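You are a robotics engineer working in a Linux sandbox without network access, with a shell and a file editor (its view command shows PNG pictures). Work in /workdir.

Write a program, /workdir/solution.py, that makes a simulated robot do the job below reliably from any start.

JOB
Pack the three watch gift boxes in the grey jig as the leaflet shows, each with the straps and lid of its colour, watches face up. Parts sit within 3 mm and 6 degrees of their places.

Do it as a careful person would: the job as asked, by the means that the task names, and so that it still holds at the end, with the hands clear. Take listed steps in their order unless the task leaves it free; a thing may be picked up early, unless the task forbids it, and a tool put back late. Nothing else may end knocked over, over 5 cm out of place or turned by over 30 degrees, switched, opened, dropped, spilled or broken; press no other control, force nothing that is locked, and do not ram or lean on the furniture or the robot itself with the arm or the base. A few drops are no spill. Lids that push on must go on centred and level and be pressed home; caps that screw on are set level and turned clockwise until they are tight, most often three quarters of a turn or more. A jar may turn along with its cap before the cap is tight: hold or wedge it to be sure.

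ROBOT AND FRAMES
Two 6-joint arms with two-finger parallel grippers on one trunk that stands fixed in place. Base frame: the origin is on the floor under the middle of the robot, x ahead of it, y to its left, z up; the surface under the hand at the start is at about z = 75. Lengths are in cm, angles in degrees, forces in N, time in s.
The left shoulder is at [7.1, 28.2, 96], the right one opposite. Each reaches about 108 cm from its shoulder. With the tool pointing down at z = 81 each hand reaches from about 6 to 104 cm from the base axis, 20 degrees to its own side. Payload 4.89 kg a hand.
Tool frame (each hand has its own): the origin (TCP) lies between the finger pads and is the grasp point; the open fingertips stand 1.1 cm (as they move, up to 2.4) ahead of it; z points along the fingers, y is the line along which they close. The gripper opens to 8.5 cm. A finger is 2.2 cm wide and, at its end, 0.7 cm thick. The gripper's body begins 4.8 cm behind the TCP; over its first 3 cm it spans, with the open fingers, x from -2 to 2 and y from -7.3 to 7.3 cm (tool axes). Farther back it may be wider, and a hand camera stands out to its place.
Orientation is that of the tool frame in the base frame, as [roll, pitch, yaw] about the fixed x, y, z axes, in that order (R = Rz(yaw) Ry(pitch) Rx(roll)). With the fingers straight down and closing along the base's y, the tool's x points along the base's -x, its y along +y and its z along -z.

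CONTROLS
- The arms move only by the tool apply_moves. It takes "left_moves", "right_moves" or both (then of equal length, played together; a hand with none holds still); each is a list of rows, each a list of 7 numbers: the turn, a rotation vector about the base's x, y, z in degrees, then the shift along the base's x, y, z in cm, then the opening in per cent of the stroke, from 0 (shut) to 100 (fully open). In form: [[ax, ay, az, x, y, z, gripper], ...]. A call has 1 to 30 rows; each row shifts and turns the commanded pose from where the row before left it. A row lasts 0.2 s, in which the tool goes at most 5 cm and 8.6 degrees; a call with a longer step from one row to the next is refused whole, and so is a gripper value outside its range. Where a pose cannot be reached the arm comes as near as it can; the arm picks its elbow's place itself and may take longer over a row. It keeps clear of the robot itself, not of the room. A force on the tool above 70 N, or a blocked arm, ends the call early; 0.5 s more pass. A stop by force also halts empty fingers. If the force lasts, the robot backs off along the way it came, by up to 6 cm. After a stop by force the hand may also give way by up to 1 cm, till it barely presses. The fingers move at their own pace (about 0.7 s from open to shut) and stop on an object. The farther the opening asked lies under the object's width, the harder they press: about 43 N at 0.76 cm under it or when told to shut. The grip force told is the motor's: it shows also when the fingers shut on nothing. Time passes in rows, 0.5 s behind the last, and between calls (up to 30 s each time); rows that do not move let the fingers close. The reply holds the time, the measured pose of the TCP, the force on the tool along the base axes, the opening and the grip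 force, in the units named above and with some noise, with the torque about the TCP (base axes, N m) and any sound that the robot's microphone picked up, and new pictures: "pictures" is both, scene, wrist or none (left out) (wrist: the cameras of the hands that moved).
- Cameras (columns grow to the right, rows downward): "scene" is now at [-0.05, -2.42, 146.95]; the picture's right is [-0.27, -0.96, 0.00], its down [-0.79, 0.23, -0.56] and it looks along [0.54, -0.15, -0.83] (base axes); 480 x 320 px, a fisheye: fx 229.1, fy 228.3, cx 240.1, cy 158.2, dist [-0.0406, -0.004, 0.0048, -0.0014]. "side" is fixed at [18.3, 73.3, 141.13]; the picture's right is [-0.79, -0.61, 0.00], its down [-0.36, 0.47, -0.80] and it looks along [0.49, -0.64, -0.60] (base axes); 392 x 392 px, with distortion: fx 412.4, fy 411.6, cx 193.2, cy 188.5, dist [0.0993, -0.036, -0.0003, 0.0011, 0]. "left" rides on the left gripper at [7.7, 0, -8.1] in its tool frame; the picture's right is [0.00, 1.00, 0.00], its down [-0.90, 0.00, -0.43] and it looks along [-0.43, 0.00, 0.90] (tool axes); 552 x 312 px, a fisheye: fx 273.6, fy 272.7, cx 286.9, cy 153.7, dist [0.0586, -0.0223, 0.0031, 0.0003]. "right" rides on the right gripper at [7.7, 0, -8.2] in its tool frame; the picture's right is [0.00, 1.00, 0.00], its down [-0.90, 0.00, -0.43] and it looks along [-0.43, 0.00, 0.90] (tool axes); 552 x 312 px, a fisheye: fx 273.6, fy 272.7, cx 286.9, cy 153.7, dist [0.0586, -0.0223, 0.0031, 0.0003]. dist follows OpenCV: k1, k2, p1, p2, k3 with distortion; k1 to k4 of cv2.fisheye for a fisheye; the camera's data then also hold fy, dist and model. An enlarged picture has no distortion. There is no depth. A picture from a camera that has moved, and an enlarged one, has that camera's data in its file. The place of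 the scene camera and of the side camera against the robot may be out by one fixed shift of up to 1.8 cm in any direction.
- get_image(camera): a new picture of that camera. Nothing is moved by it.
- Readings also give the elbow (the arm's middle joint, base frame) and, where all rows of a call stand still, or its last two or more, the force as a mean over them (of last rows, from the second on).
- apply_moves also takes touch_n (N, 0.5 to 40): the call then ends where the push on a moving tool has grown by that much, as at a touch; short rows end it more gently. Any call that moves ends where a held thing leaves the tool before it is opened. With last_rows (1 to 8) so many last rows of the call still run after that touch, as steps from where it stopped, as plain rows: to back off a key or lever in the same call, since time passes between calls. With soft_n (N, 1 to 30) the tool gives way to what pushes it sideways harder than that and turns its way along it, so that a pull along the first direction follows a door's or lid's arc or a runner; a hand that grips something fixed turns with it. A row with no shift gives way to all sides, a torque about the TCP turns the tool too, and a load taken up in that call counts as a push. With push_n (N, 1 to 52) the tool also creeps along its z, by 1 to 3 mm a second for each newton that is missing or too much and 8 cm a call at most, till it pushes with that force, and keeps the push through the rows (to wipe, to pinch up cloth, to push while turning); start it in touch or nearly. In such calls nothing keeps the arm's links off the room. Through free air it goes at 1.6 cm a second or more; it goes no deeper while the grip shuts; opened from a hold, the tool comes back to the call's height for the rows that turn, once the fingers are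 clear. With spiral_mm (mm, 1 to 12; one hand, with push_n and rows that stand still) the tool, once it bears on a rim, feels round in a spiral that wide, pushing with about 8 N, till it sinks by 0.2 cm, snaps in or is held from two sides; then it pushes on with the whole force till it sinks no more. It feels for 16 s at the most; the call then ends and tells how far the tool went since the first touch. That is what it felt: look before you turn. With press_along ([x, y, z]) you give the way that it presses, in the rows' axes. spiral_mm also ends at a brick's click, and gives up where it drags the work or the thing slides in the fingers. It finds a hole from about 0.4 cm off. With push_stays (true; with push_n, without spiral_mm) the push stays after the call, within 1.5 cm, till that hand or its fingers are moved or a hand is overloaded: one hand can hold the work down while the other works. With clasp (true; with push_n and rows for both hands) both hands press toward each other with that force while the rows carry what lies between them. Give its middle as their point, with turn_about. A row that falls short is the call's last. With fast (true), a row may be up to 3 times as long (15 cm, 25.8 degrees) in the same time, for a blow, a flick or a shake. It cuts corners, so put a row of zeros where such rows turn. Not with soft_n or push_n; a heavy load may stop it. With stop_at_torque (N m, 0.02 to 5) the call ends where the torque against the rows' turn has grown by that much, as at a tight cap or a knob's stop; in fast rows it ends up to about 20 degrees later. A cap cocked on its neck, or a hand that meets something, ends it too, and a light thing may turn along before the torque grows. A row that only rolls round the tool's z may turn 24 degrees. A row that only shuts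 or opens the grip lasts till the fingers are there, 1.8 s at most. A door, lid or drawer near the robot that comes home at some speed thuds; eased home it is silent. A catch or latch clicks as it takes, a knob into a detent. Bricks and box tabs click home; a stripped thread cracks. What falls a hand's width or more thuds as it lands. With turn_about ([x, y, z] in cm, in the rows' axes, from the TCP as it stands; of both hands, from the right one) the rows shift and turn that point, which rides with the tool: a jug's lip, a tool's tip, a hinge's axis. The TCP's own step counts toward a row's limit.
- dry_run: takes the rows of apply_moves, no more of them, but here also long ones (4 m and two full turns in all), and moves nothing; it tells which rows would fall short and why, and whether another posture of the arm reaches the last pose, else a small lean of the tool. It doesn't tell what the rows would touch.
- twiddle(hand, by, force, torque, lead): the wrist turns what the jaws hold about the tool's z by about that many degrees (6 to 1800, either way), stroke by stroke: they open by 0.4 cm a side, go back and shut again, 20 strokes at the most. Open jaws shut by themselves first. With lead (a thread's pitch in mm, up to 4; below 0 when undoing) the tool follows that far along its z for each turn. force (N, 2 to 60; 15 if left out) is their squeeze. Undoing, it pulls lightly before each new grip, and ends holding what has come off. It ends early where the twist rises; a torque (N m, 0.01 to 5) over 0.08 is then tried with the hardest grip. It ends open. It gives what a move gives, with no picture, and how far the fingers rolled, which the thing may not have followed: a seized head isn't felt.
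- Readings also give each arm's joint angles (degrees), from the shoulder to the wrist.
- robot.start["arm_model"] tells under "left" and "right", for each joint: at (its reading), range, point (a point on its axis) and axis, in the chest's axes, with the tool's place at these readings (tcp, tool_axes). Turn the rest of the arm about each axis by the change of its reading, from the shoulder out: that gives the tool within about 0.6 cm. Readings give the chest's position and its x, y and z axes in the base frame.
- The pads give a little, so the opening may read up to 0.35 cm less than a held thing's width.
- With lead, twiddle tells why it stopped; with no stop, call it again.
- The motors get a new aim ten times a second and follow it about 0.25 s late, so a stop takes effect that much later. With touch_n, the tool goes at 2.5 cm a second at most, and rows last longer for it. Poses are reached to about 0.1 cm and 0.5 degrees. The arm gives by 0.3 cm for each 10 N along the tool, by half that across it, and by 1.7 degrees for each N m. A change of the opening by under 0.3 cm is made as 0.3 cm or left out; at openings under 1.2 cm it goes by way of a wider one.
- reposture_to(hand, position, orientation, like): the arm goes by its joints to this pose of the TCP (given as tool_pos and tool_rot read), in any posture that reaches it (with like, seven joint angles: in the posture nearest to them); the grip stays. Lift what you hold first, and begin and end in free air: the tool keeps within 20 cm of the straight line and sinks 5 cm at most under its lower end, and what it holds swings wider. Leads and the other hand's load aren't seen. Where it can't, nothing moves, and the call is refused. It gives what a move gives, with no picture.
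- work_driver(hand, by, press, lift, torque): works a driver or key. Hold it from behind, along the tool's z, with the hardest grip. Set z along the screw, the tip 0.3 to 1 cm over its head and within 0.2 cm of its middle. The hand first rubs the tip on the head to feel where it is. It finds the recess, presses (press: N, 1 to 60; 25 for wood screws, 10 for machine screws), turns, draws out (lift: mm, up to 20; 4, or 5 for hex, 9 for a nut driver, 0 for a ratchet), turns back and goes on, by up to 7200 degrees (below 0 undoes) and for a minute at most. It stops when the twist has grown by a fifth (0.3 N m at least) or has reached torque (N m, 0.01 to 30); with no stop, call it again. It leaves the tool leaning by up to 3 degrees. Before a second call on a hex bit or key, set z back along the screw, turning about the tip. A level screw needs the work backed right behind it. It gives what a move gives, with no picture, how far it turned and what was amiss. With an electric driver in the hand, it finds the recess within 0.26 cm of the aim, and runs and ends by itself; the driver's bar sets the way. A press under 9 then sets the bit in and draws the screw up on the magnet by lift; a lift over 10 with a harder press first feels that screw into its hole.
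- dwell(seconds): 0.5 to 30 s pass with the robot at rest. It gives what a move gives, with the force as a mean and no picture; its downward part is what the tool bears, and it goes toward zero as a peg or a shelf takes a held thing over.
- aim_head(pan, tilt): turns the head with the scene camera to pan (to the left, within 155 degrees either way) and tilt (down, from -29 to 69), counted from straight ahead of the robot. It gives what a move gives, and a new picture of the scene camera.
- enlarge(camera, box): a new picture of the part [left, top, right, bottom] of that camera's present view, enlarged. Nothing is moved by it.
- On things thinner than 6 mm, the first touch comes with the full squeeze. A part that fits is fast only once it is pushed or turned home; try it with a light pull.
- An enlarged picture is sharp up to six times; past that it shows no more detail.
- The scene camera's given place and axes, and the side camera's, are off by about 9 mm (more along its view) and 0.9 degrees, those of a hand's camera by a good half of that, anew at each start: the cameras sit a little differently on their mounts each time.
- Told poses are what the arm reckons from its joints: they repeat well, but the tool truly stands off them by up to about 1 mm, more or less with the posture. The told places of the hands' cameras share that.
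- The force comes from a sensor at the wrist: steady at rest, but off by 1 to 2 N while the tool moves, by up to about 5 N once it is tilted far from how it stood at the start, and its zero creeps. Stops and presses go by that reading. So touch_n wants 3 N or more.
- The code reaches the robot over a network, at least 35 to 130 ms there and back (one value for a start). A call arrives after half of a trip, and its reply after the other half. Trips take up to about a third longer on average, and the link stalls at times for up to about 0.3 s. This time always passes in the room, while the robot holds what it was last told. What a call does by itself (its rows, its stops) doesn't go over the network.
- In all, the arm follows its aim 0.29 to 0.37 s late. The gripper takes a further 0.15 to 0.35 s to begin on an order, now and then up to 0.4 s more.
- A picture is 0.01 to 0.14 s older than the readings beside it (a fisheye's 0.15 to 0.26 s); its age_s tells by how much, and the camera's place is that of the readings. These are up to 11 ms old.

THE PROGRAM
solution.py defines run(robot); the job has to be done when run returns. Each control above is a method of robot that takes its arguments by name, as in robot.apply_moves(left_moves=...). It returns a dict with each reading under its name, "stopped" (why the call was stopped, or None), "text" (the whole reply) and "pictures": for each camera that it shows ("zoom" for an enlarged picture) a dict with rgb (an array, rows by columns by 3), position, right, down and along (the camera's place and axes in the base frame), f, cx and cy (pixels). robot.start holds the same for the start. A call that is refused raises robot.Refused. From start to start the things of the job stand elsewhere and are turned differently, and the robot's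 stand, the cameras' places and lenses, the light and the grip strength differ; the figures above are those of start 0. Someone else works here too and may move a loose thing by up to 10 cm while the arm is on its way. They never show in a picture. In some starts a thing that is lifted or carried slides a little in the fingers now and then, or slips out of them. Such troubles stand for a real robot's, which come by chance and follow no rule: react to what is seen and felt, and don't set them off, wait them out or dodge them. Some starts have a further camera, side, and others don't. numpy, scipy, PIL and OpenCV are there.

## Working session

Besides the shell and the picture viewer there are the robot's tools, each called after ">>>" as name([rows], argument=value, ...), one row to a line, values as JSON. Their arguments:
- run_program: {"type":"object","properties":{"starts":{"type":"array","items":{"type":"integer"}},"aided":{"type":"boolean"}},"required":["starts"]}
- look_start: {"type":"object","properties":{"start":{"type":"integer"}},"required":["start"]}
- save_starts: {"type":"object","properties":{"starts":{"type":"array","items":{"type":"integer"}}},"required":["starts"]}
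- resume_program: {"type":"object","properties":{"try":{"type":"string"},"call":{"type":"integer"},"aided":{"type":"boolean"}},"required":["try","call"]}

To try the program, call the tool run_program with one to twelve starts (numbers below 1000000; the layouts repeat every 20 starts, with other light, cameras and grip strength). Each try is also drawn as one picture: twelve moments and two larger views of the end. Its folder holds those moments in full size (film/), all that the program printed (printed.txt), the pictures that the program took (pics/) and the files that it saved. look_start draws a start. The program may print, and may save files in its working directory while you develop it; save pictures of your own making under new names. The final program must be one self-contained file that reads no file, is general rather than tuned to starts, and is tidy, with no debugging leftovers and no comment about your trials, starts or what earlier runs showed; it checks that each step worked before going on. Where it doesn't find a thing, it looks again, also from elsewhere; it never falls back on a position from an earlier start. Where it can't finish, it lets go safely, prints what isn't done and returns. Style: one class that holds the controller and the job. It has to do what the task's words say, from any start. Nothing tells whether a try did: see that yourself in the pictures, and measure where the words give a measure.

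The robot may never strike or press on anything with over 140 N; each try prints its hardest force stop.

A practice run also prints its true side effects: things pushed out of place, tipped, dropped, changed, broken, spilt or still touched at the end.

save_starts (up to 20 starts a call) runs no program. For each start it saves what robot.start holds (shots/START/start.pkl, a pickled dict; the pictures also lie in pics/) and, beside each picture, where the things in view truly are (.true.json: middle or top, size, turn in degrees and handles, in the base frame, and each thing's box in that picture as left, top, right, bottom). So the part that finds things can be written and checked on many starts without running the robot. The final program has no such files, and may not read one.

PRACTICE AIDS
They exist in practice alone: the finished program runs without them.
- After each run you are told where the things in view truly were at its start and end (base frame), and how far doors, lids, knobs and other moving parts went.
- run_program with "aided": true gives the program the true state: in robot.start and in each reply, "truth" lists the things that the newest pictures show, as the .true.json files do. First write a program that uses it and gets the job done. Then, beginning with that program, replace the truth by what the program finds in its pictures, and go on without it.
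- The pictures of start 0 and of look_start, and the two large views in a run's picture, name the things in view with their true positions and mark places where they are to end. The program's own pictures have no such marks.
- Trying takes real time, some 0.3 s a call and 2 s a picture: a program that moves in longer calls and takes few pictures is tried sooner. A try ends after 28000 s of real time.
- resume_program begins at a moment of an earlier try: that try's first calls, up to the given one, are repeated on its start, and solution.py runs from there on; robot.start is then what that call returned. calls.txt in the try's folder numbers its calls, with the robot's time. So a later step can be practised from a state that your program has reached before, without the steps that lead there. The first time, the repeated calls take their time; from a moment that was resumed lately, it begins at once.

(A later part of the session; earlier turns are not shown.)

```bash
cd /workdir && sed -n 1,500p part_ctrl.py
```

```text
# ---------------------------------------------------------------- the arms

ARM_BASE_X, ARM_BASE_Y, SHOULDER_Z = 6.0, 42.0, 96.0
ARM_LENGTH, WRIST_HEIGHT, WRIST_BACK, WRIST_ASIDE = 81.4, 24.2, 10.0, 13.4
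EASY_STRETCH, FULL_STRETCH = 0.975, 0.995
SIDE = {'left': 1, 'right': -1}


def wrap(angle):
    return (angle + 180) % 360 - 180


def arm_heading(hand, where):
    """The yaw of the plane in which the arm bends when its hand is at this pose."""
    x, y = carry(where, (0, 0, WRIST_HEIGHT))[:2] - (ARM_BASE_X, SIDE[hand] * ARM_BASE_Y)
    return np.degrees(np.arctan2(y, x) + SIDE[hand] * np.arcsin(min(WRIST_ASIDE / np.hypot(x, y), 1)))


def inner_wrist(hand, where):
    """How far out and up from the shoulder the forearm ends when the hand is at this pose."""
    plane = pose(ARM_BASE_X, SIDE[hand] * ARM_BASE_Y, SHOULDER_Z, arm_heading(hand, where))
    local = np.linalg.inv(plane) @ where
    wrist, up = carry(local, (0, 0, WRIST_HEIGHT))[[0, 2]], local[[0, 2], 2]
    return wrist + WRIST_BACK * np.array([-up[1], up[0]]) / np.linalg.norm(up)


def stretch(hand, where):
    """The share of the arm's length that this pose takes."""
    return np.linalg.norm(inner_wrist(hand, where)) / ARM_LENGTH


def unwound(hand, where):
    """The pose's coordinates, with the yaw that the wrist can turn to without winding up."""
    values, heading = coordinates(where), arm_heading(hand, where)
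    values[3] = heading + wrap(values[3] - heading)
    return values


def reachable(hand, where):
    """Whether the arm gets to this pose with its joints well within their ranges and its forearm off the table."""
    heading = arm_heading(hand, where)
    outward, _, upward = where[:3, 2] @ pose(yaw=heading)[:3, :3]
    return (-0.55 * outward < stretch(hand, where) < FULL_STRETCH and abs(unwound(hand, where)[3] - heading) < 171
            and upward > np.cos(np.radians(STEEPEST)) and inner_wrist(hand, where)[1] + SHOULDER_Z > TABLE_Z + 11)


def drawn_in(hand, where):
    """The pose, shifted toward the arm's base as far as it takes to keep the elbow bent."""
    way = np.array([ARM_BASE_X, SIDE[hand] * ARM_BASE_Y]) - where[:2, 3]
    while stretch(hand, where) > EASY_STRETCH + 0.008:
        where = pose(*0.3 * way / np.linalg.norm(way)) @ where
    return where


def raised(where, height):
    return pose(z=height) @ where


def whole(values, step):
    return np.rint(values / step) * step


def finger_points(gap):
    """Points on the outside of the fingers and their links, in the hand's frame."""
    inner, tip = gap / 2, -tip_reach(gap)
    rings = ((1.1, 0.0, 0.75, 0.0), (1.1, 0.0, 1.2, 1.8), (1.6, 0.3, 2.4, 3.6), (2.2, 0.0, 3.3, 5.6))
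    points = np.vstack([corners(np.linspace(-half, half, 3), (inner + near, inner + far), (tip + up,))
                        for half, near, far, up in rings])
    return np.vstack([points, points * (1, -1, 1)])


def hand_points(gap):
    """Points on the outside of the fingers, the gripper, its camera and the wrist, in the hand's frame."""
    parts = [finger_points(gap), corners((-2.2, 2.2), np.linspace(-4, 4, 5), (4.5,)),
             corners(np.linspace(-10.5, -4.5, 5), (-2.6, 0, 2.6), (5.5, 11))]
    angles = np.radians(np.arange(0, 360, 20))
    parts += [np.c_[radius * np.cos(angles), radius * np.sin(angles), np.full(len(angles), z)]
              for radius, z in ((4.2, 7.5), (5.0, 14), (6.0, 19), (6.0, 26))]
    return np.vstack(parts)


def clearance(points, things):
    """How far points stay off all these things, given as (shape, pose); below zero if one lies inside."""
    least = np.inf
    for shape, where in things:
        x, y, z = ((points - where[:3, 3]) @ where[:3, :3]).T
        aside = outline_distance(x - shape.middle, y, shape.length / 2, shape.width / 2, shape.radius)
        least = min(least, np.maximum(aside, z - shape.height).min())
    return least


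# ---------------------------------------------------------------- the job

# seat: the height of the packed part over the jig's plate.  rim: that of what lies under the fingertips then.
# depth: how far the fingertips reach down the part's side.  fall: how far it may drop into its seat.
# on: the part that takes it.  along: its place there.  turns: the ways in which it may lie.
STEPS = {kind: SimpleNamespace(**dict(zip(('seat', 'rim', 'depth', 'fall', 'on', 'along', 'turns'), values)))
         for kind, values in {
    'bottom': (0.0, 0.55, 1.3, 0.3, None, 0.0, (0, 180)),
    'straps': (0.15, 1.9, 0.85, 1.75, 'bottom', 0.0, (0,)),
    'inlay': (1.15, 1.9, 1.15, 0.45, 'bottom', 0.0, (0,)),
    'watch': (2.75, 3.15, 0.95, 0.5, 'inlay', POCKETS['watch'][0], (0,)),
    'charger': (2.75, 3.15, 0.8, 0.55, 'inlay', POCKETS['charger'][0], range(0, 360, 15)),
    'lid': (1.9, 1.9, 1.9, 0.4, 'inlay', 0.0, (0, 180))}.items()}
SHIFT_STEP, TURN_STEP = 0.1, 0.5
SQUEEZE = 0.35
CLOSING_SAG = 0.06
TOUCH = 4.0
HOVER = 7.0
SHUT = 1.3
STEEP = 32
RUN_UP = 0.5
ATTEMPTS = 12
PROBES = ((0, 0), (0, 0), (0, 0.1), (0, -0.1), (0.1, 0), (-0.1, 0), (0.1, 0.1), (-0.1, -0.1), (0.1, -0.1), (-0.1, 0.1))


class Packer:
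    """Drives the two arms and packs the boxes."""

    def __init__(self, robot):
        np.set_printoptions(suppress=True, linewidth=200)  #DBG
        self.robot = robot
        self.reading = robot.start
        self.opening = {hand: STROKE for hand in HANDS}
        self.lens = {hand: robot.start['pictures'][hand] for hand in HANDS}
        self.mount = {hand: np.linalg.inv(self.where(hand)) @ self.camera_of(self.lens[hand]) for hand in HANDS}
        self.correction = {hand: np.eye(4) for hand in HANDS}
        self.gain = {hand: np.ones(3, np.float32) for hand in HANDS}
        self.focus = {hand: 1.0 for hand in HANDS}
        self.jig = {}
        self.leaflet = None
        self.floor = TABLE_Z
        self.active = None
        self.held = None
        self.loose = []
        self.nests = []
        self.free_places = []
        self.refusals = []
        self.came_from = None
        self.mishap = False
        self.wary = False

    # ------------------------------------------------------------ moving

    def where(self, hand):
        matrix = pose(*self.reading[hand + '_tool_pos'], *self.reading[hand + '_tool_rot'][::-1])
        matrix[:3, :3] = matrix[:3, :3] @ TOOL_TO_HAND
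        return matrix

    def move(self, hand, goals, speed=4.5, rest=0, **options):
        """Goes straight from goal to goal, at about speed cm a row.  False if the arm didn't get there.

        Once the arm has run into something, every move is made slowly and ends at a touch.
        """
        if self.wary:
            options.setdefault('touch_n', 20)
        here, self.came_from = self.where(hand), self.where(hand)[:2, 3]
        track = [unwound(hand, here)]
        for goal in goals:
            start, change = track[-1], unwound(hand, goal) - track[-1]
            count = int(np.ceil(max(np.linalg.norm(change[:3]) / speed, np.abs(change[3:]).sum() / 7.6, 0.5)))
            paces = np.array([0.4] + [1.0] * count + [0.4] if count > 1 and speed > 1 else [1.0] * count)
            track += [start + change * part for part in np.cumsum(paces) / paces.sum()]
        rows, places = [], []
        for values in track[1:] + track[-1:] * rest:
            goal = pose(*values)
            turn = whole(Rotation.from_matrix(goal[:3, :3] @ here[:3, :3].T).as_rotvec(degrees=True), TURN_STEP)
            shift = whole(goal[:3, 3] - here[:3, 3], SHIFT_STEP)
            here[:3, :3] = Rotation.from_rotvec(turn, degrees=True).as_matrix() @ here[:3, :3]
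            here[:3, 3] += shift
            rows.append(np.round([*turn, *shift, 100 * self.opening[hand] / STROKE], 3).tolist())
            places.append(here[:3, 3].copy())
        for first in range(0, len(rows), 30):
            self.reading = self.robot.apply_moves(**{hand + '_moves': rows[first:first + 30]}, **options)
            if self.reading['stopped']:
                if 'as much as was asked' not in self.reading['stopped']: print('   STOP', self.reading['stopped'], self.reading[hand + '_tool_pos'], self.reading[hand + '_finger_gap'], self.reading[hand + '_grip_force'], self.reading['t'])  #DBG
                self.wary |= 'touch_n' not in options and (self.held is None or self.holding(hand))
                return False
            if np.linalg.norm(self.where(hand)[:3, 3] - places[:first + 30][-1]) > 0.6:
                print('   SHORT', hand, places[:first + 30][-1], self.reading[hand + '_tool_pos'], self.reading[hand + '_tool_rot'], self.reading[hand + '_joint angles'], self.reading['text'].split('\n')[0][:260])  #DBG
                return False
        return True

    def settle(self, hand, goal):
        """Takes out what is left of the way to a pose that has just been moved to."""
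        if np.abs(self.where(hand)[:2, 3] - goal[:2, 3]).max() < 0.6 * SHIFT_STEP:
            return True
        return self.move(hand, [goal], rest=1)

    def holding(self, hand):
        return self.reading[hand + '_grip_force'] > 1.5

    def set_opening(self, hand, gap):
        self.opening[hand] = min(gap, STROKE)
        row = [0, 0, 0, 0, 0, 0, 100 * self.opening[hand] / STROKE]
        self.reading = self.robot.apply_moves(**{hand + '_moves': [row] * 3})

    def leaflet_gap(self, where, gap, load=()):
        """How far the hand at this pose, and the points of its load, stay off the leaflet."""
        if self.leaflet is None:
            return np.inf
        points = np.vstack([hand_points(gap), np.reshape(load, (-1, 3))])
        x, y, z = carry(np.linalg.inv(self.leaflet) @ where, points).T
        front = (z * LEAFLET_LEAN - x * LEAFLET_HEIGHT) / np.hypot(LEAFLET_LEAN, LEAFLET_HEIGHT)
        return np.max([front, np.abs(y) - LEAFLET_HALF_WIDTH, z - LEAFLET_HEIGHT], 0).min()

    def load_points(self):
        return carry(self.held.grip, self.held.shape.points[::4]) if self.held else np.zeros((0, 3))

    def packed_things(self, hand, nests):
        """The parts in these nests and the jig under them, as (shape, pose), from the top down."""
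        return [(SHAPES[kind], self.jig[hand] @ nest.packed[kind])
                for nest in nests for kind in reversed(nest.packed)] + [(JIG, self.jig[hand])]

    def things(self, hand, but=None):
        """All that is known to lie on the table, as (shape, pose)."""
        if not self.nests:
            return []
        guides = [(GUIDE, self.jig[hand] @ nest.place @ pose(*place))
                  for nest in self.nests for place in corners((-5.5, 5.5), (-2.2, 2.2), (0,))]
        return [(part.shape, part.pose) for part in self.loose if part is not but] + self.packed_things(hand, self.nests) + guides

    def travel_height(self, hand, way):
        """The lowest height of the TCP at which the hand and its load pass over the parts on this way of poses."""
        outline = np.vstack([hand_points(self.opening[hand]), self.load_points()])
        points = np.vstack([carry(raised(where, -where[2, 3]), outline) for where in way])
        drop = -points[:, 2].min()
        low = points[points[:, 2] < 6 - drop, :2]
        tops = [carry(where, solid(shape))[:, 2].max() for shape, where in self.things(hand)
                if clearance(np.c_[low, np.full(len(low), where[2, 3])], [(shape, where)]) < 3]
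        return max([self.floor + 2.0] + tops) + drop + (1.4 if self.held else 2.0)

    def travel(self, hand, goal):
        """Goes up, across and down to a pose: round the leaflet if that is in the way, and not steeply tilted."""
        self.take_turn(hand)
        start, end = unwound(hand, self.where(hand)), unwound(hand, goal)
        stops = [start, end]
        if np.hypot(*np.array(stops)[:, 4:].T).max() > STEEP and np.abs(end - start)[:4].max() > 15:
            stops = [np.r_[values[:4], 0, 0] for values in stops]
        gaps = [self.leaflet_gap(pose(*values), self.opening[hand], self.load_points())
                for values in np.linspace(*(np.r_[values[:2], max(start[2], end[2]), values[3:]] for values in stops), 30)]
        if min(gaps) < min(gaps[0] - 0.2, gaps[-1] - 0.2, 2.5):
            safe = carry(self.leaflet, corners((-13,), (-30, 30), (0,)))[:, 0].min()
            stops[1:1] = [np.r_[min(values[0], safe), values[1:]] for values in stops]
        stops = [start, *stops, end]
        way = [pose(*values) for a, b in zip(stops, stops[1:]) for values in np.linspace(a, b, 20)]
        height = max(start[2], end[2], self.travel_height(hand, way))
        stops = [pose(*values[:2], height, *values[3:]) for values in stops]
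        stops = [unwound(hand, drawn_in(hand, stop) if stretch(hand, stop) > FULL_STRETCH else stop) for stop in stops] + [end]
        stops = [b for a, b in zip([start] + stops, stops) if np.abs(b - a).max() > 0.05] or [end]
        return self.move(hand, [pose(*values) for values in stops], speed=3.5 if self.held else 4.7, rest=2)

    def hovering(self, hand, where):
        """The pose, raised or lowered to where the hand and its load are just clear of the parts."""
        return drawn_in(hand, raised(where, self.travel_height(hand, [where]) + 0.1 - where[2, 3]))

    def take_turn(self, hand):
        """Gets the other arm out of the way before this one works."""
        if self.active not in (None, hand):
            self.park(self.active)
            if self.active:
                raise RuntimeError('the %s arm could not be drawn back' % self.active)
        self.active = hand

    def park(self, hand):
        self.active = hand
        if any(self.travel(hand, pose(48, SIDE[hand] * 48, 98)) for _ in range(3)):
            self.active = None

    # ------------------------------------------------------------ looking

    @staticmethod
    def camera_of(picture):
        matrix = pose(*picture['position'])
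        matrix[:3, :3] = Rotation.from_matrix(np.c_[picture['right'], picture['down'], picture['along']]).as_matrix()
        return matrix

    def look(self, hand, points=None):
        """An enlarged picture from the hand's camera: of the square that holds these points, or the largest."""
        lens = self.lens[hand]
        height, width = lens['rgb'].shape[:2]
        middle, half = np.array([lens['cx'], height / 2]), height / 2
        if points is not None:
            local = carry(np.linalg.inv(self.where(hand) @ self.mount[hand] @ self.correction[hand]), points)
            aside = np.linalg.norm(local[:, :2], axis=1, keepdims=True) + 1e-9
            angle = np.arctan2(aside, local[:, 2:])
            pixels = local[:, :2] / aside * angle * (1 + lens['dist'][0] * angle ** 2) * lens['f'] + (lens['cx'], lens['cy'])
            middle, half = (pixels.min(0) + pixels.max(0)) / 2, np.clip(np.ptp(pixels, axis=0).max() / 2 + 8, 50, half)
        middle = np.clip(middle, half, (width - half, height - half))
        picture = self.robot.enlarge(camera=hand, box=[int(v) for v in (*(middle - half), *(middle + half))])
        self.dbg_truth = picture.get('truth')  #DBG
        picture = picture['pictures']['zoom']
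        rgb = np.asarray(picture['rgb'], np.uint8)
        where = self.camera_of(picture) @ np.linalg.inv(self.mount[hand])
        where[:3, 3] = self.reading[hand + '_tool_pos']
        view = SimpleNamespace(rgb=rgb, smooth=cv2.GaussianBlur(rgb, (0, 0), 1.0), name=hand, hand=where,
                               told=where @ self.mount[hand], told_f=picture['f'], gap=self.reading[hand + '_finger_gap'],
                               centre=np.array([picture['cx'], picture['cy']]) - 0.25)
        self.register(view)
        self.dbg_view(view)  #DBG
        return view

    def register(self, view):
        """Gives a picture its corrected camera and colours, and marks what the fingers and the leaflet hide."""
        view.gain, view.f = self.gain[view.name], view.told_f * self.focus[view.name]
        view.camera = view.told @ self.correction[view.name]
        fingers = [carry(view.hand, block) for block in finger_blocks(view.gap)]
        calibrated = not np.allclose(self.correction[view.name], np.eye(4))
        hidden = cover(view, fingers, 0.12 if calibrated else 0.6)
        if self.leaflet is not None and calibrated:
            block = leaflet_block(self.leaflet)
            if (carry(np.linalg.inv(view.camera), block)[:, 2] > 2).all():
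                hidden |= cover(view, [block])
        hidden[:3] = hidden[-3:] = hidden[:, :3] = hidden[:, -3:] = True
        view.clear = np.uint8(255) * ~hidden

    def hand_for(self, point):
        if self.active and abs(point[1]) < 8 and stretch(self.active, pose(point[0], point[1], 86)) < 0.9:
            return self.active
        return 'left' if point[1] > 0 else 'right'

    def look_down_at(self, point, height, yaw=0.0):
        """A wide picture of the table round a point, from this height or, near the leaflet, from higher up."""
        hand = self.hand_for(point)
        goal = pose(point[0], point[1], height, yaw) @ pose(5.5 - 0.14 * (height + 9 - self.floor), pitch=12)
        while self.leaflet_gap(drawn_in(hand, goal), STROKE) < 3:
            goal = pose(x=-1) @ goal
        self.opening[hand] = STROKE
        self.travel(hand, drawn_in(hand, goal))
        return self.look(hand)

    def note_parts(self, views, middle=None, radius=30):
        """Brings the list of loose parts up to date with pictures, and returns those that they show."""
        seen = [part for view in views
                for part in find_parts(view, carry(view.hand, (4, 0, 0)) if middle is None else middle, radius, self.floor)
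                if self.on_table(part.pose[:3, 3])]
        found = []
        for part in sorted(seen, key=lambda part: -part.score):
            rivals = [other for other in self.loose if covers(part, other.pose[:3, 3]) or covers(other, part.pose[:3, 3])]
            if not any(other.score > part.score < 1.3 or any(other is new for new in found) for other in rivals):
                self.forget(*rivals)
                self.loose.append(part)
                found.append(part)
        return found

    def forget(self, *parts):
        self.loose = [other for other in self.loose if not any(other is part for part in parts)]

    def on_table(self, point):
        """Whether a place is neither on the jig nor under the leaflet."""
        x, y, _ = carry(np.linalg.inv(self.jig[self.active or HANDS[0]]), point)
        behind, aside, _ = carry(np.linalg.inv(self.leaflet), point)
        return outline_distance(x + PLATE_SHIFT, y, JIG.length / 2, JIG.width / 2) > 0 and (
            behind < 0 or abs(aside) > LEAFLET_HALF_WIDTH)

    # ------------------------------------------------------------ getting to know the table

    def survey(self):
        """Finds the jig and the leaflet, calibrates both cameras on the jig and lists the loose parts."""
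        for hand in HANDS:
            self.move(hand, [raised(self.where(hand), max(106 - self.where(hand)[2, 3], 0.1))])
        self.park('right')
        views, fixtures = [], None
        for shift in (0, 10):
            for side in (1, -1):
                for x, y in ((42, 48), (62, 48), (82, 48), (82, 17), (62, 17), (42, 17)):
                    views.append(self.look_down_at((x + shift, side * (y - shift / 2)), 106))
            for hand in HANDS:
                self.gain[hand] = white_gain(np.vstack([view.rgb[::8, ::8].reshape(-1, 3) for view in views if view.name == hand]))
            for view in views:
                self.register(view)
            fixtures = find_fixtures(views)
            if fixtures:
                break
        if not fixtures:
            raise RuntimeError('the jig and the leaflet were not found')
        jig, self.leaflet = fixtures
        print('fixtures', coordinates(jig).round(1), coordinates(self.leaflet).round(1))  #DBG
        for hand in HANDS[::-1]:
            jig_views = self.calibrate(hand, jig)
        self.floor = np.mean([self.jig[hand][2, 3] for hand in HANDS])
        self.read_tags(jig_views)
        rough, self.leaflet = self.leaflet, None
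        for view in views:
            self.register(view)
        self.leaflet = locate(LEAFLET, views + jig_views, raised(rough, self.floor - rough[2, 3]),
                              (1, 1, 0, 3, 0, 0), (3, 3, 0, 4, 0, 0))[0]
        for view in views + jig_views[:1]:
            self.register(view)
        self.note_parts(views + jig_views[:1])
        print('leaflet', coordinates(self.leaflet).round(1), len(self.loose), ' '.join('%s%s(%.0f,%.0f)' % (p.kind[:3], (p.colour or '')[:3], *p.pose[:2, 3]) for p in self.loose))  #DBG

    def calibrate(self, hand, jig):
        """Finds the camera's true place on the hand and the jig's exact pose, as this arm reckons it."""
        above = jig @ pose(-2, 0, 20)
        self.opening[hand] = STROKE
        views = []
        for goal in (above, above @ pose(yaw=85), above @ pose(yaw=-85),
                     jig @ pose(-3, -NEST_PITCH, 5.5), jig @ pose(-3, NEST_PITCH, 5.5),
                     jig @ pose(-6, 8 * SIDE[hand], 5.5, -70 * SIDE[hand])):
            self.travel(hand, drawn_in(hand, goal))
            views.append(self.look(hand))
        jig = raised(jig, self.feel_plate(hand, jig) - PLATE_HEIGHT - jig[2, 3])

        plate = corners((-8, 7), (-14, 14), (PLATE_HEIGHT,))
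        apparent = []
        for view in views[:3]:
            guess = search_edges(JIG, [view], jig, np.array([3.5, 3.5, 3, 4, 0, 0]))[0]
            guess = locate(JIG, [view], guess, (1, 1, 1, 2, 1, 1), (1, 1, 1, 1.5, 0, 0))[0]
            apparent.append(carry(np.linalg.inv(view.camera) @ guess, plate))

        def split(values):
            return pose(*values[:6]), jig @ pose(values[6], values[7], 0, values[8])

        def misses(values):
            correction, where = split(values)
            return np.concatenate([(carry(view.told @ correction, points) - carry(where, plate)).ravel()
                                   for view, points in zip(views, apparent)] + [0.05 * values[:6]])

        def scene(values):
            correction, where = split(values)
            return [(SimpleNamespace(**{**vars(view), 'camera': view.told @ correction, 'f': view.f * values[9]}), where)
                    for view in views]

        values = least_squares(misses, np.zeros(9), loss='soft_l1', f_scale=0.2).x
        values, support = fit_edges(JIG, scene, np.r_[values, 1], np.r_[np.ones(9), 0.001], (0.3, 0.15, 0.08, 0.05, 0.04))
        print('calibration', hand, values.round(3), round(support, 2), coordinates(split(values)[1]).round(2))  #DBG
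        if support < 0.3:
            raise RuntimeError('the %s camera could not be calibrated on the jig' % hand)
        (self.correction[hand], self.jig[hand]), self.focus[hand] = split(values), values[9]
        grey = carry(self.jig[hand], corners(np.linspace(-5, 5, 20), np.linspace(-13, 13, 40), (PLATE_HEIGHT,)))
        self.gain[hand] = white_gain(np.vstack([sample(view.rgb, project(view, grey[shows(view, grey)])) for view in views[:3]]))
        print('gain', self.gain[hand])  #DBG
        for view in views:
            self.register(view)
        return views

    def feel_plate(self, hand, jig):
        """The height of the jig's plate, by a light touch."""
        self.opening[hand] = 3.0
        touch = jig @ pose(z=PLATE_HEIGHT + tip_reach(3.0))
        self.travel(hand, raised(touch, 4))
        self.move(hand, [raised(touch, 0.6)], speed=0.3, touch_n=TOUCH)
        if self.move(hand, [raised(touch, -2)], speed=0.1, touch_n=TOUCH):
            raise RuntimeError('the jig was not where it seemed to be')
        height = self.where(hand)[2, 3] - tip_reach(self.reading[hand + '_finger_gap'])
        self.move(hand, [raised(touch, 5)])
        return height

    def read_tags(self, views):
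        """Gives each nest the colour of its tag."""
        places = (NEST_PITCH, 0.0, -NEST_PITCH)
        tags = np.stack([corners(TAG_X + np.linspace(-0.3, 0.3, 4), y + np.linspace(-2, 2, 9), (PLATE_HEIGHT,))
                         for y in places])
        amounts = sum(np.stack([materials(view, carry(self.jig[view.name], tags))[colour].mean(1) for colour in COLOURS], 1)
                      for view in views[:3])
        order = max(permutations(range(3)), key=lambda order: amounts[range(3), order].sum())
        self.nests = [SimpleNamespace(colour=COLOURS[k], place=pose(0, y, PLATE_HEIGHT), packed={}, attempts=Counter())
                      for k, y in zip(order, places)]

    def find(self, kind, colour):
        """A loose part of this kind; looks over the table again if none is known."""
        def known():
            return [part for part in self.loose if part.kind == kind and part.colour == colour]

        if not known():
            middle = self.jig[HANDS[0]][:2, 3]
            places = [middle + (x, y) for x in (-20, -3, 14, 28) for y in (-50, -30, -10, 10, 30, 50)]
            places = [point for point in places if point[0] < self.leaflet[0, 3]
                      or abs(point[1] - self.leaflet[1, 3]) > LEAFLET_HALF_WIDTH]
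            for yaw in (0, 35):
                left = list(places)
                while left and not known():
                    here = self.where(self.active or HANDS[0])[:2, 3]
                    point = left.pop(int(np.argmin([np.linalg.norm(point - here) for point in left])))
                    self.note_parts([self.look_down_at(point, 96, -yaw * np.sign(point[1]))])
        return max(known(), key=lambda part: part.score, default=None)

    def search_round(self, kind, colour, place, far=True):
        """Looks for a fallen part at a place and, with far, all round it."""
        self.mishap = True
        for middle in place + np.array([(0, 0), (-11, 0), (11, 0), (0, -13), (0, 13)][:5 if far else 1]):
            views = [self.look_down_at(middle + aside, self.floor + height)
                     for aside, height in (((-3, 0), 21), ((3, -6), 17), ((3, 6), 17))]
            part = find_stray(views, kind, colour, middle, 10, self.floor, self.things(self.active))
            print('   stray upright', part and (coordinates(part.pose).round(1).tolist(), round(part.support, 2), round(part.match, 2), part.flat), middle.round(1))  #DBG
            if part:
                return part
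        return None

    def note_stray(self, part, colour):
        """Lists a part that has gone astray as the first of its kind to be taken."""
        if part:
            part.colour, part.score = colour, part.score + 1
            self.loose.append(part)

    # ------------------------------------------------------------ picking
```

```bash
cd /workdir && sed -n 500,984p part_ctrl.py
```

```text
    @staticmethod
    def grips(part):
        """The ways to hold a part, as (hand's pose on the part, width between the fingers, cost)."""
        shape, full_depth = part.shape, STEPS[part.kind].depth
        for turn, shift, lean, depth in product(range(0, 360, {'charger': 15, 'watch': 90}.get(part.kind, 180)),
                                                range(-4, 5) if shape.length > 5 else (0,), range(-24, 25, 6),
                                                (full_depth, 0.55 * full_depth)):
            width = WATCH_WITH_LUGS if turn % 180 and part.kind == 'watch' else shape.width
            lift = PAD_HALF_WIDTH * abs(np.sin(np.radians(lean)))
            local = pose(z=shape.height - depth + lift, yaw=turn) @ pose(shift, pitch=lean) @ pose(z=tip_reach(width))
            yield local, width, 0.8 * abs(shift) + 0.3 * abs(lean) + 6 * (depth < full_depth) + 3 * (width != shape.width)

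    def plan_grasp(self, hand, part, nest, view=None):
        """The best way to take a part so that it can also be packed; with a picture, what that shows round it counts."""
        room = self.finger_room(view, part) if view and part.flat else lambda where, gap: 1.0
        near = [(other, where) for other, where in self.things(hand, but=part)
                if np.linalg.norm(where[:2, 3] - part.pose[:2, 3]) < 14 + other.width / 2]
        refused = [where for other, where in self.refusals if other == hand]
        habit = len(refused) + 0.1 * max(-SIDE[hand] * part.pose[1, 3], 0) - 0.8 * (hand == self.active)
        seat = self.seat_of(hand, nest, part.kind)
        best = None
        for local, width, cost in sorted(self.grips(part), key=lambda grip: grip[2]):
            where, turn = part.pose @ local, coordinates(local)[3]
            cost += habit + abs(coordinates(where)[3]) / 90 + sum(10 for p in refused if np.abs(p - where).max() < 0.5)
            packing = min(STEPS[part.kind].turns, key=lambda way: abs(wrap(turn + way)))
            cost += abs(wrap(turn + packing)) / 70
            poses = [where, where @ pose(z=HOVER), raised(where, HOVER), raised(seat @ pose(yaw=packing) @ local, 3)]
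            if best and cost > best.cost or not all(reachable(hand, p) for p in poses):
                continue
            cost += 150 * max(0, *(stretch(hand, p) - EASY_STRETCH for p in poses))
            for margin in (0.55, 0.3):
                gap = width + 2 * margin
                leaflet = min(self.leaflet_gap(p, gap) for p in poses[:2])
                points = carry(where, np.vstack([hand_points(gap), finger_points(width)]))
                space = min(clearance(points, near) + 0.1, points[:, 2].min() - self.floor + 0.4)
                total = (cost + 4 * (0.55 - margin) + 15 * max(0.45 - min(space, room(where, gap)), 0) + 20 * (space < 0.05)
                         + 10 * max(1.5 - leaflet, 0) ** 2)
                if leaflet > 0.3 and (best is None or total < best.cost):
                    best = SimpleNamespace(hand=hand, pose=where, width=width, gap=gap, free=space > 0.05, cost=total)
        return best

    def finger_room(self, view, part):
        """A function that tells how much bare table the picture shows round the fingertips of a grasp."""
        cell, steps = 0.1, np.arange(-9, 9, 0.1)
        points = (corners(steps, steps, (self.floor,)) + (*part.pose[:2, 3], 0)).reshape(len(steps), len(steps), 3)
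        judged = shows(without(view, [carry(part.pose, part.shape.points)], 0.15), points)
        blocked = cv2.blur((1 - materials(view, points)['green']) * judged, (3, 3)) > 0.6
        distance = distance_transform_edt(~blocked) - distance_transform_edt(blocked) if blocked.any() else None

        def room(where, gap):
            if distance is None:
                return 1.0
            ys = gap / 2 + np.array([0, 0.4, PAD_THICKNESS + 0.2])
            tips = carry(where, corners(np.linspace(-1, 1, 5) * PAD_HALF_WIDTH, np.r_[ys, -ys], (-tip_reach(gap),)))
            cells = np.clip(np.rint((tips[:, :2] - points[0, 0, :2]) / cell).astype(int), 0, len(blocked) - 1)
            return max(distance[cells[:, 0], cells[:, 1]].min() * cell, -0.5)

        return room

    def look_closely(self, hand, shape, where, border=0.0):
        return self.look(hand, carry(where, solid(shape) * (1.1, 1.1, 1) + np.sign(solid(shape)) * (border, border, 0)))

    def look_at_part(self, hand, part):
        """Looks at a loose part from where the hand is.  Returns the picture and the part as it lies now, if it does."""
        view = self.look_closely(hand, part.shape, part.pose, 2.2)
        if part.flat:
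            self.forget(part)
            found = [other for other in self.note_parts([view], part.pose[:2, 3], 10)
                     if (other.kind, other.colour) == (part.kind, part.colour)]
            if not found:
                return view, None
            part = min(found, key=lambda other: np.linalg.norm(other.pose[:2, 3] - part.pose[:2, 3]))
            part.pose = raised(part.pose, self.floor - part.pose[2, 3])
        askew = not part.flat
        part.pose, support = locate(part.shape, [view], part.pose, (0.2, 0.2, 0.05 * askew, 1, askew, askew), (0.4, 0.4, 0, 2, 0, 0))
        return view, part if support > 0.6 * part.support else None

    def pick(self, part, nest):
        """Takes hold of a part.  False if it was gone or could not be held."""
        grasp = min(filter(None, [self.plan_grasp(hand, part, nest) for hand in HANDS]), key=lambda g: g.cost, default=None)
        if grasp is None:
            self.make_room(self.hand_for(part.pose[:2, 3]), part, nest)
            return False
        for _ in range(4):
            hand, place = grasp.hand, part.pose[:2, 3]
            self.opening[hand] = grasp.width + 2.0
            if not self.travel(hand, grasp.pose @ pose(z=HOVER)):
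                self.refusals.append((hand, grasp.pose))
                break
            view, seen = self.look_at_part(hand, part)
            if seen is None:
                print('   part not there')  #DBG
                self.forget(part)
                found = self.note_parts([self.look_down_at(place, self.floor + 19)]) if part.flat else []
                if not any((other.kind, other.colour) == (part.kind, part.colour) for other in found):
                    self.note_stray(self.search_round(part.kind, part.colour, place), part.colour)
                return False
            part = seen
            grasp = self.plan_grasp(hand, part, nest, view)
            if grasp is None:
                break
            print('   seen', hand, coordinates(part.pose).round(2)[:4 if part.flat else 6], round(part.support, 2), round(part.match, 2), 'grasp', offset(part.pose, grasp.pose).round()[[0, 3, 4]], round(grasp.gap, 1), round(grasp.cost, 1))  #DBG
            if not grasp.free or len(self.refusals) >= 2:
                self.make_room(hand, part, nest)
                return False
            change = offset(view.hand, grasp.pose @ pose(z=HOVER))
            if np.linalg.norm(change[:3]) < 3.5 and np.abs(change[3:]).max() < 25 and self.close_in(grasp, part):
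                return True
        part.score -= 0.5
        return False

    def close_in(self, grasp, part):
        """Comes down round a part, makes sure that it still lies there, closes the fingers on it and lifts it."""
        hand, shape = grasp.hand, part.shape
        self.opening[hand] = grasp.gap
        height = np.clip(self.travel_height(hand, [grasp.pose]) - 1.2 - grasp.pose[2, 3], STEPS[part.kind].depth + 0.8, HOVER)
        self.move(hand, [grasp.pose @ pose(z=height)], rest=2)
        view = self.look_closely(hand, shape, part.pose)
        if part.flat:
            view = without(view, [carry(where, other.points) for other, where in self.things(hand, but=part)
                                  if np.linalg.norm(where[:2, 3] - part.pose[:2, 3]) < 12 and other.height > 1.5])
        where, support = locate(shape, [view], part.pose, (0.2, 0.2, 0.08, 2 * (part.kind != 'charger'), 0, 0), (0.4, 0.4, 0, 4, 0, 0))
        sight = carry(where, (0, 0, shape.height)) - view.camera[:3, 3]
        bias = sight / sight[2] * (where[2, 3] - part.pose[2, 3]) * part.flat
        where = pose(*-bias) @ where
        change = offset(part.pose, where)
        if support < 0.5 * part.support or np.abs(change[:2]).max() > 0.25 or part.kind != 'charger' and abs(change[3]) > 4:
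            print('   moved', change.round(2)[:4], round(support, 2))  #DBG
            return False
        self.move(hand, [grasp.pose], speed=0.4, touch_n=TOUCH + 1)
        if np.linalg.norm(offset(grasp.pose, self.where(hand))[:3]) < 0.3:
            self.set_opening(hand, grasp.width - SQUEEZE)
            print('   grip', self.reading[hand + '_finger_gap'], self.reading[hand + '_grip_force'], self.reading[hand + '_ft_force'], 'bias', bias[2].round(2))  #DBG
            if self.holding(hand) and abs(self.reading[hand + '_finger_gap'] - grasp.width) < 0.3:
                grip = np.linalg.inv(self.where(hand)) @ part.pose @ pose(*change[:3])
                self.held = SimpleNamespace(**vars(part), width=grasp.width, grip=pose(y=-grip[1, 3]) @ grip,
                                            bias=bias @ grasp.pose[:3, :3])
                self.free_places += [part.pose] * part.flat
                self.refusals = []
                self.forget(part)
                if self.move(hand, [raised(self.where(hand), 1.2)], speed=0.5, rest=2):
                    self.measure_grip(hand, first=True)
                return True
            self.set_opening(hand, grasp.gap + 0.5)
        print('   refused', offset(grasp.pose, self.where(hand)).round(2))  #DBG
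        self.refusals.append((hand, grasp.pose))
        self.move(hand, [grasp.pose @ pose(z=3)], speed=0.9)
        return False

    def measure_grip(self, hand, first=False, lowest=-1.0):
        """Measures how the held part sits in the fingers now; it may have slid.  False if the picture doesn't tell."""
        held = self.held
        shape, turning = held.shape, held.kind != 'charger'
        view = self.look_closely(hand, shape, self.where(hand) @ held.grip)
        seeming = view.hand @ pose(*held.bias)
        expected = raised(seeming @ held.grip, -CLOSING_SAG * (first and turning))
        along = 1 - np.abs(held.grip[1, :2]).round() if turning else np.ones(2)
        play = np.r_[0.1, 0.1, turning * np.r_[0.06, 1.0, along * (1.0 if shape.length > 5 else 0.4) + 0.1]]
        where, support = locate(shape, [view], expected, play if first else 0.4 * play,
                                (0.1, 0.1, 0.06 * turning, 0, 0, 0) if first else None, lowest)
        spread = (*0.1 + 0.4 * along, 0.4, turning, *0.5 + 4 * along)
        slid, slid_support = max((locate(shape, [view], expected, spread, (*size * along, size, 0, *10 * size * along * turning), lowest, 3)
                                  for size in (0.5, 1.3)), key=lambda fit: fit[1])
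        print('   first' if first else '   held', offset(expected, where).round(2), round(support, 2), 'SLID' if slid_support > support + 0.12 else 'or', offset(expected, slid).round(2), round(slid_support, 2), self.reading[view.name + '_grip_force'])  #DBG
        if slid_support > support + 0.12:
            where, support = slid, slid_support
        turned = where @ pose(yaw=180)
        if first and held.kind == 'straps' and pattern_match(view, shape, turned) > pattern_match(view, shape, where) + 0.1:
            print('   nudge: other way round')  #DBG
            where = turned
        held.grip = np.linalg.inv(seeming) @ where
        return support > 0.3

    def drag(self, hand, part, shift):
        """Draws a part along under the fingertips."""
        self.opening[hand] = SHUT
        yaw = (coordinates(part.pose)[3] + 90) % 180 - 90
        start = pose(*carry(part.pose, (0, 0, part.shape.height)), yaw) @ pose(z=tip_reach(SHUT))
        if self.travel(hand, raised(start, 1.5)):
            if not self.move(hand, [raised(start, -0.5)], speed=0.15, touch_n=TOUCH):
                self.move(hand, [pose(*shift) @ self.where(hand)], speed=0.1, push_n=5)
            self.move(hand, [raised(start, 2)], speed=0.9)

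    def shoves(self, hand, part, seat):
        """The ways to push a part by one of its sides, as (hand's first pose, shift of the part, cost).

        It goes to its seat if it is nearly there, and else away from the things beside it.
        """
        shape, things = part.shape, self.things(hand, but=part)
        ground = height_map(things, part.pose[:2, 3], self.floor, grown=0.15)
        outline = carry(part.pose, shape.points[::3])
        miss = seat[:2, 3] - part.pose[:2, 3]
        homing = np.linalg.norm(miss) < 2.5

        def gaps(shift):
            points = outline[:, :2] + shift
            return np.array([clearance(np.c_[points, np.full(len(points), where[2, 3])], [(other, where)])
                             for other, where in things if where[2, 3] + other.height > outline[:, 2].min() + 0.3]
                            + [self.leaflet_gap(pose(*points.mean(0), outline[:, 2].max()), STROKE) - 3])

        for turn in range(0, 360, 15 if part.kind == 'charger' else 90):
            turned = part.pose @ pose(yaw=turn)
            way = turned[:2, 0] / np.linalg.norm(turned[:2, 0])
            side = carry(turned, corners((-(shape.width if turn % 180 else shape.length) / 2,), (0,), (0, shape.height)))
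            behind = side[np.argmin(side[:, :2] @ way), :2] - way * (PAD_HALF_WIDTH + RUN_UP)
            start = pose(*behind, tip_reach(SHUT), (coordinates(turned)[3] + 90) % 180 - 90)
            for distance in (way @ miss,) if homing else (1.5, 3, 5):
                tips = np.vstack([carry(pose(*way * gone) @ start, finger_points(SHUT))
                                  for gone in np.linspace(0, distance + RUN_UP, 8)])
                height = max((ground(tips) - tips[:, 2]).max() + 0.15, side[0, 2] + 0.1)
                if distance < 0.2 or height > side[1, 2] - 0.25 or not reachable(hand, raised(start, height + 3)):
                    continue
                squeezed = max((np.minimum(gaps(0), 0.3) - gaps(way * distance * stage)).max() for stage in (0.2, 0.4, 0.7, 1))
                cost = 10 * max(squeezed - 0.1, 0) + np.maximum(2 - gaps(way * distance), 0).max() + 0.15 * distance
                if self.leaflet_gap(raised(start, height), SHUT) > 1 and (homing or squeezed < 0.5):
                    yield raised(start, height), way * distance, -distance if homing else cost

    def make_room(self, hand, part, nest):
        """Pushes a part that the fingers can't get round, and finds it again."""
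        self.refusals = []
        shoves = self.shoves(hand, part, self.seat_of(hand, nest, part.kind))
        start, shift, _ = min(shoves, key=lambda shove: shove[2], default=(None, 0, 0))
        print('   nudge room', np.round(shift, 1), start is not None and coordinates(start).round(1))  #DBG
        self.opening[hand] = SHUT
        if start is not None and self.travel(hand, raised(start, 3)):
< truncated lines 227-233 >
...---------------------- packing

    def base_of(self, hand, nest, kind):
        """The pose of the part, or of the nest, that takes this kind of part."""
        on = STEPS[kind].on
        return self.jig[hand] @ (nest.packed[on] if on else nest.place)

    def seat_of(self, hand, nest, kind):
        """Where a part of this kind belongs."""
        x, y, _, yaw, _, _ = coordinates(self.base_of(hand, nest, kind))
        return pose(x, y, self.jig[hand][2, 3] + PLATE_HEIGHT + STEPS[kind].seat, yaw) @ pose(STEPS[kind].along)

    def hand_pose_for(self, hand, seat):
        """The hand's pose that puts the held part in its seat, turned the handiest of the ways it may lie."""
        poses = [seat @ pose(yaw=turn) @ np.linalg.inv(self.held.grip) for turn in STEPS[self.held.kind].turns]
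        return min(poses, key=lambda where: abs(coordinates(where)[3]) + 1000 * (not reachable(hand, where)))

    def bring(self, hand, nest, goal):
        """Carries the held part to a pose over its nest, from one end of the nest rather than across the other boxes."""
        jig = self.jig[hand]
        start, end = (carry(np.linalg.inv(jig), (where @ self.held.grip)[:3, 3])[:2] for where in (self.where(hand), goal))
        others = [other.place[1, 3] for other in self.nests if other is not nest and other.packed]
        lane = 11.0 if self.held.shape.length > 5 else 9.5

        def stop(point):
            return self.hovering(hand, pose(*jig[:3, :2] @ (point - end)) @ goal)

        def cost(route):
            points = np.vstack([np.linspace(a, b, 30) for a, b in zip([start] + route, route + [end])])
            steps = np.linalg.norm(np.diff(points, axis=0), axis=1)
            x, y = points[1:].T
            risky = sum(outline_distance(x, y - other, 6, 2.7) < 3 for other in others)
            risky = risky + (np.abs(x) < 7) * (np.abs(np.abs(y - end[1]) - 2.7) < 1.5) * bool(nest.packed)
            return (steps * (1 + 6 * risky)).sum() + 1000 * any(
                self.leaflet_gap(stop(point), self.held.width, self.load_points()) < 1.5 for point in route)

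        routes = [[]]
        for x in (-lane, lane - 2, lane):
            gate = np.array([x, end[1]])
            routes += [[gate], [np.array([x, np.clip(start[1], -17, 17)]), gate]]
        route = min(routes, key=cost)
        print('   route', np.round(route).tolist())  #DBG
        return all(self.travel(hand, where) and self.holding(hand) for where in [stop(point) for point in route + [end]])

    def remeasure(self, hand, nest, kind, views, turn):
        """Brings the pose of a packed box or inlay up to date, as what goes into it may shift it within its play."""
        shape, stored = SHAPES[kind], self.jig[hand] @ nest.packed[kind]
        hidden = [carry(where, other.points) for other, where in self.packed_things(hand, self.nests)
                  if where[2, 3] + other.height > stored[2, 3] + shape.height + 0.1]
        views = [without(view, hidden) for view in views]
        if kind == 'inlay':
            views += [brown_only(view) for view in views]
        where, support = locate(shape, views, stored, (0.1, 0.1, 0, turn, 0, 0), (0.25, 0.25, 0, turn, 0, 0), shape.height - 0.1)
        print('   base', offset(stored, where).round(2)[[0, 1, 3]], round(support, 2), turn)  #DBG
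        if support > 0.4 and np.abs(offset(self.seat_of(hand, nest, kind), where)[:2]).max() < 0.2:
            nest.packed[kind] = np.linalg.inv(self.jig[hand]) @ where

    def aim(self, hand, nest):
        """From just over the nest, measures the held part and what takes it.  False if the part is lost.

        A long part is held a little beyond its place, so that the camera looks straight down on the end of the box.
        """
        kind, shape, on = self.held.kind, self.held.shape, STEPS[self.held.kind].on
        seat = self.seat_of(hand, nest, kind)
        goal = self.hand_pose_for(hand, seat)
        end = carry(np.linalg.inv(goal), seat[:3, 3])[0] - SHAPES[on].length / 2 if on and shape.length > 5 else -np.inf
        camera = (self.mount[hand] @ self.correction[hand])[0, 3]
        goal = pose(*goal[:3, 3], coordinates(goal)[3]) @ pose(np.clip(end - camera, 0, 2.5))
        if not (self.bring(hand, nest, goal) and self.measure_grip(hand)):
            return False
        if on:
            shown = np.minimum(solid(SHAPES[on]), (0 if shape.length > 5 else np.inf, np.inf, np.inf))
            view = self.look(hand, carry(self.base_of(hand, nest, kind), shown))
            self.remeasure(hand, nest, on, [without(view, [carry(view.hand @ self.held.grip, shape.points)])], 0.3)
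        return True

    def put_in(self, hand, nest):
        """Lowers the held part into its place, feeling round a little if it catches.  False if it didn't go in."""
        kind, shape, step = self.held.kind, self.held.shape, STEPS[self.held.kind]
        plate = self.jig[hand][2, 3] + PLATE_HEIGHT
        entry = max([step.rim] + [where[2, 3] - PLATE_HEIGHT + SHAPES[other].height for other, where in nest.packed.items()
                                  if kind == 'lid']) - step.seat
        for probe in PROBES:
            if not (self.holding(hand) and self.aim(hand, nest)):
                return False
            seat = self.seat_of(hand, nest, kind)
            goal = self.hand_pose_for(hand, seat @ pose(*probe))
            tips = carry(goal, finger_points(self.held.width))[:, 2].min()
            short = max(plate + step.rim + 0.03 - tips, 0)
            if short > step.fall or goal[2, 2] < np.cos(np.radians(30)):
                return False
            above = raised(goal, entry + 0.4)
            if not (self.move(hand, [raised(above, 0.6), above], speed=0.5, touch_n=2 * TOUCH) and self.settle(hand, above)):
                continue
            self.move(hand, [raised(goal, short or -0.25)], speed=0.1, touch_n=TOUCH)
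            print('   down', offset(goal, self.where(hand)).round(2), 'short', round(short, 2), bool(self.reading['stopped']), self.reading[hand + '_ft_force'], self.reading[hand + '_grip_force'])  #DBG
            if not self.holding(hand):
                return False
            if self.where(hand)[2, 3] - goal[2, 3] < max(short + 0.1, min(0.55 * entry, 0.35)):
                self.measure_grip(hand, lowest=np.clip(step.rim - step.seat - short, 0.1, shape.height - 0.1))
                highest = carry(np.linalg.inv(seat) @ self.where(hand) @ self.held.grip, solid(shape)[::2])[:, 2].max()
                if highest < short + 0.4:
                    return True
                print('   nudge: tipped', round(highest, 2))  #DBG
            self.move(hand, [above], speed=0.5)
        return False

    def put_back(self, hand):
        """Sets the held part down where the table has become free."""
        here, things = self.where(hand), self.things(hand)
        outline = np.vstack([self.load_points(), hand_points(self.held.width + 1)])

        def cost(goal):
            room = min(clearance(carry(goal, outline), things), self.leaflet_gap(goal, STROKE) - 1)
            change = unwound(hand, goal) - unwound(hand, here)
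            return 200 * max(0.8 - room, 0) + 0.2 * np.linalg.norm(change[:2]) + 0.03 * abs(change[3])

        goals = [place @ pose(yaw=turn) @ np.linalg.inv(self.held.grip) for place in self.free_places for turn in range(0, 360, 30)]
        goals = [goal for goal in goals if reachable(hand, goal) and stretch(hand, raised(goal, HOVER)) < 0.97]
        if goals:
            print('   put back at', coordinates(min(goals, key=cost)).round(1))  #DBG
            self.travel(hand, raised(min(goals, key=cost), 2.5))
        if self.holding(hand):
            height = carry(self.where(hand), outline)[:, 2].min() - self.floor
            self.move(hand, [raised(self.where(hand), -height - 1.0)], speed=0.2, touch_n=TOUCH)

    def release(self, hand):
        """Lets go and lifts the hand.  Returns where the part should be: under the hand or, if it fell, a little way back."""
        place, back = (self.where(hand) @ self.held.grip)[:2, 3], self.came_from - self.where(hand)[:2, 3]
        if not self.holding(hand):
            place = place + back * min(1, 3.5 / (np.linalg.norm(back) + 1e-9))
        self.set_opening(hand, self.held.width + 0.9)
        self.held = None
        self.move(hand, [self.where(hand) @ pose(z=2.5)], speed=0.9)
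        return place

    def inspect(self, hand, nest, kind):
        """Measures a part that lies in or about its seat, and notes it as packed if it sits right.  None if it isn't there."""
        shape, step = SHAPES[kind], STEPS[kind]
        seat = self.seat_of(hand, nest, kind)
        nest.packed.pop(kind, None)
        self.opening[hand] = STROKE
        views, surroundings = [], []
        for shift in ((3, 0),) if shape.length > 5 else ((0, -3), (0, 3)):
            self.travel(hand, drawn_in(hand, seat @ pose(*shift, shape.height + HOVER)))
            views.append(self.look_closely(hand, shape, seat, 0.7))
            surroundings.append(views[-1] if shape.length > 5 else self.look_closely(hand, SHAPES[step.on], self.base_of(hand, nest, kind)))
        turning, lowest = kind != 'charger', np.clip(step.rim - step.seat, 0.1, shape.height - 0.1)
        level, level_support = locate(shape, views, seat, (0.1, 0.1, 0.1, turning, 0.5, 0.5), (0.2, 0.2, 0, 2 * turning, 0, 0), lowest)
        where, support = locate(shape, views, seat, (0.3, 0.3, 0.3, 3 * turning, 4, 4), (0.7, 0.7, 0.6, 5 * turning, 0, 0), lowest)
        print('   level', offset(seat, level).round(2), round(level_support, 2), 'free', offset(seat, where).round(2), round(support, 2))  #DBG
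        if support < level_support + 0.03:
            where, support = level, level_support
        part = judge(views[0], kind, where, support)
        miss = offset(seat, where)
        print('   inspect', miss.round(2), round(support, 2), part and round(part.match, 2))  #DBG
        if part is None or part.colour not in (None, nest.colour) or support < 0.35 or part.score < 1:
            return None
        limits = (0.4, 0.4, 0.22, 4, 1.5, 3) if shape.length > 5 else (0.4, 0.4, 0.28, 4, 4, 4)
        part.flat = False
        if (np.abs(miss) < limits).all():
            nest.packed[kind] = np.linalg.inv(self.jig[hand]) @ seat @ pose(miss[0], miss[1], 0, miss[3])
            if kind in ('straps', 'watch', 'charger'):
                self.remeasure(hand, nest, step.on, surroundings, 1.0)
            if kind != 'straps' and self.off_centre(hand, nest, kind) > 0.24:
                del nest.packed[kind]
        return part

    def off_centre(self, hand, nest, kind):
        return np.hypot(*offset(self.seat_of(hand, nest, kind), self.jig[hand] @ nest.packed[kind])[:2])

    def trace(self, hand, nest, kind, place):
        """Finds out what has become of a part that was last at this place."""
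        colour = nest.colour if kind in COLOURED else None
        seat = self.seat_of(hand, nest, kind)
        part = self.inspect(hand, nest, kind) if np.linalg.norm(place - seat[:2, 3]) < 1.5 else None
        if kind not in nest.packed:
            stray = self.search_round(kind, colour, place, far=part is None)
            if stray and np.linalg.norm(stray.pose[:3, 3] - seat[:3, 3]) < 0.7:
                part = self.inspect(self.active, nest, kind)
            if stray and (part is None or stray.score > part.score - 0.1) and kind not in nest.packed:
                part = stray
        for _ in range(3):
            if kind == 'straps' and kind in nest.packed and self.off_centre(self.active, nest, kind) > 0.17:
                print('   nudge')  #DBG
                self.drag(self.active, part, (self.seat_of(self.active, nest, kind) - part.pose)[:2, 3])
                part = self.inspect(self.active, nest, kind)
        if kind not in nest.packed:
            self.note_stray(part, colour)

    def pack(self, nest, kind):
        """Makes one attempt at getting a part into its place."""
        print(kind, nest.colour, self.reading['t'])  #DBG
        part = self.find(kind, nest.colour if kind in COLOURED else None)
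        nest.attempts[kind] += 1 if part else ATTEMPTS
        if part and self.pick(part, nest):
            hand = self.active
            if not self.put_in(hand, nest) and self.holding(hand):
                self.put_back(hand)
            self.trace(hand, nest, kind, self.release(hand))

    def recheck(self):
        """Looks again at the uppermost packed parts, which a fallen part may have disturbed."""
        for nest in self.nests:
            kinds = list(nest.packed)
            for kind in kinds[3:] if kinds[-1:] in (['watch'], ['charger']) else kinds[-1:]:
                print('   recheck', kind, nest.colour)  #DBG
                hand = self.hand_for((self.jig[HANDS[0]] @ nest.place)[:2, 3])
                self.trace(hand, nest, kind, self.seat_of(hand, nest, kind)[:2, 3])

    def missing(self):
        """The steps that are left, in their order, as (nest, kind)."""
        return [(nest, kind) for kind in STEPS for nest in self.nests if kind not in nest.packed]

    def run(self):
        try:
            self.survey()
            while steps := [(nest, kind) for nest, kind in self.missing() if max(nest.attempts.values(), default=0) < ATTEMPTS]:
                nest, kind = steps[0]
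                self.pack(nest, kind)
                if self.mishap and kind in nest.packed:
                    self.mishap = False
                    self.recheck()
        except (RuntimeError, self.robot.Refused) as trouble:
            print('Not done:', trouble)
            if self.held:
                self.put_back(self.active)
                self.release(self.active)
        for nest, kind in self.missing():
            print('Not done: the %s of the %s box' % (kind, nest.colour))
        if self.nests and not self.missing():
            print('All three boxes are packed.')
        if self.active:
            self.park(self.active)

    def dbg_view(self, view):  #DBG
        import pickle  #DBG
        self.dbg_n = getattr(self, 'dbg_n', 0) + 1  #DBG
        print('   [v%d]' % self.dbg_n, end='')  #DBG
        with open('views.pkl', 'ab') as f:  #DBG
            lean = lambda p: p and SimpleNamespace(**{**vars(p), 'shape': None})  #DBG
            pickle.dump(dict(n=self.dbg_n, view={k: v for k, v in vars(view).items() if k not in ('rgb', 'smooth', 'clear')}, held=lean(self.held), jig=self.jig, leaflet=self.leaflet, nests=self.nests, gain=self.gain, focus=self.focus, correction=self.correction, loose=[lean(p) for p in self.loose], more=dict(free_places=self.free_places), t=self.reading['t'], truth=self.dbg_truth), f)  #DBG


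def print(*a, **k):  #DBG
    import builtins  #DBG
    with open('log.txt', 'a') as f:  #DBG
        builtins.print(*a, **k, file=f)  #DBG
    if str(a[0]).startswith(('Not done', 'All three')): builtins.print(*a)  #DBG


def run(robot):
    Packer(robot).run()
```

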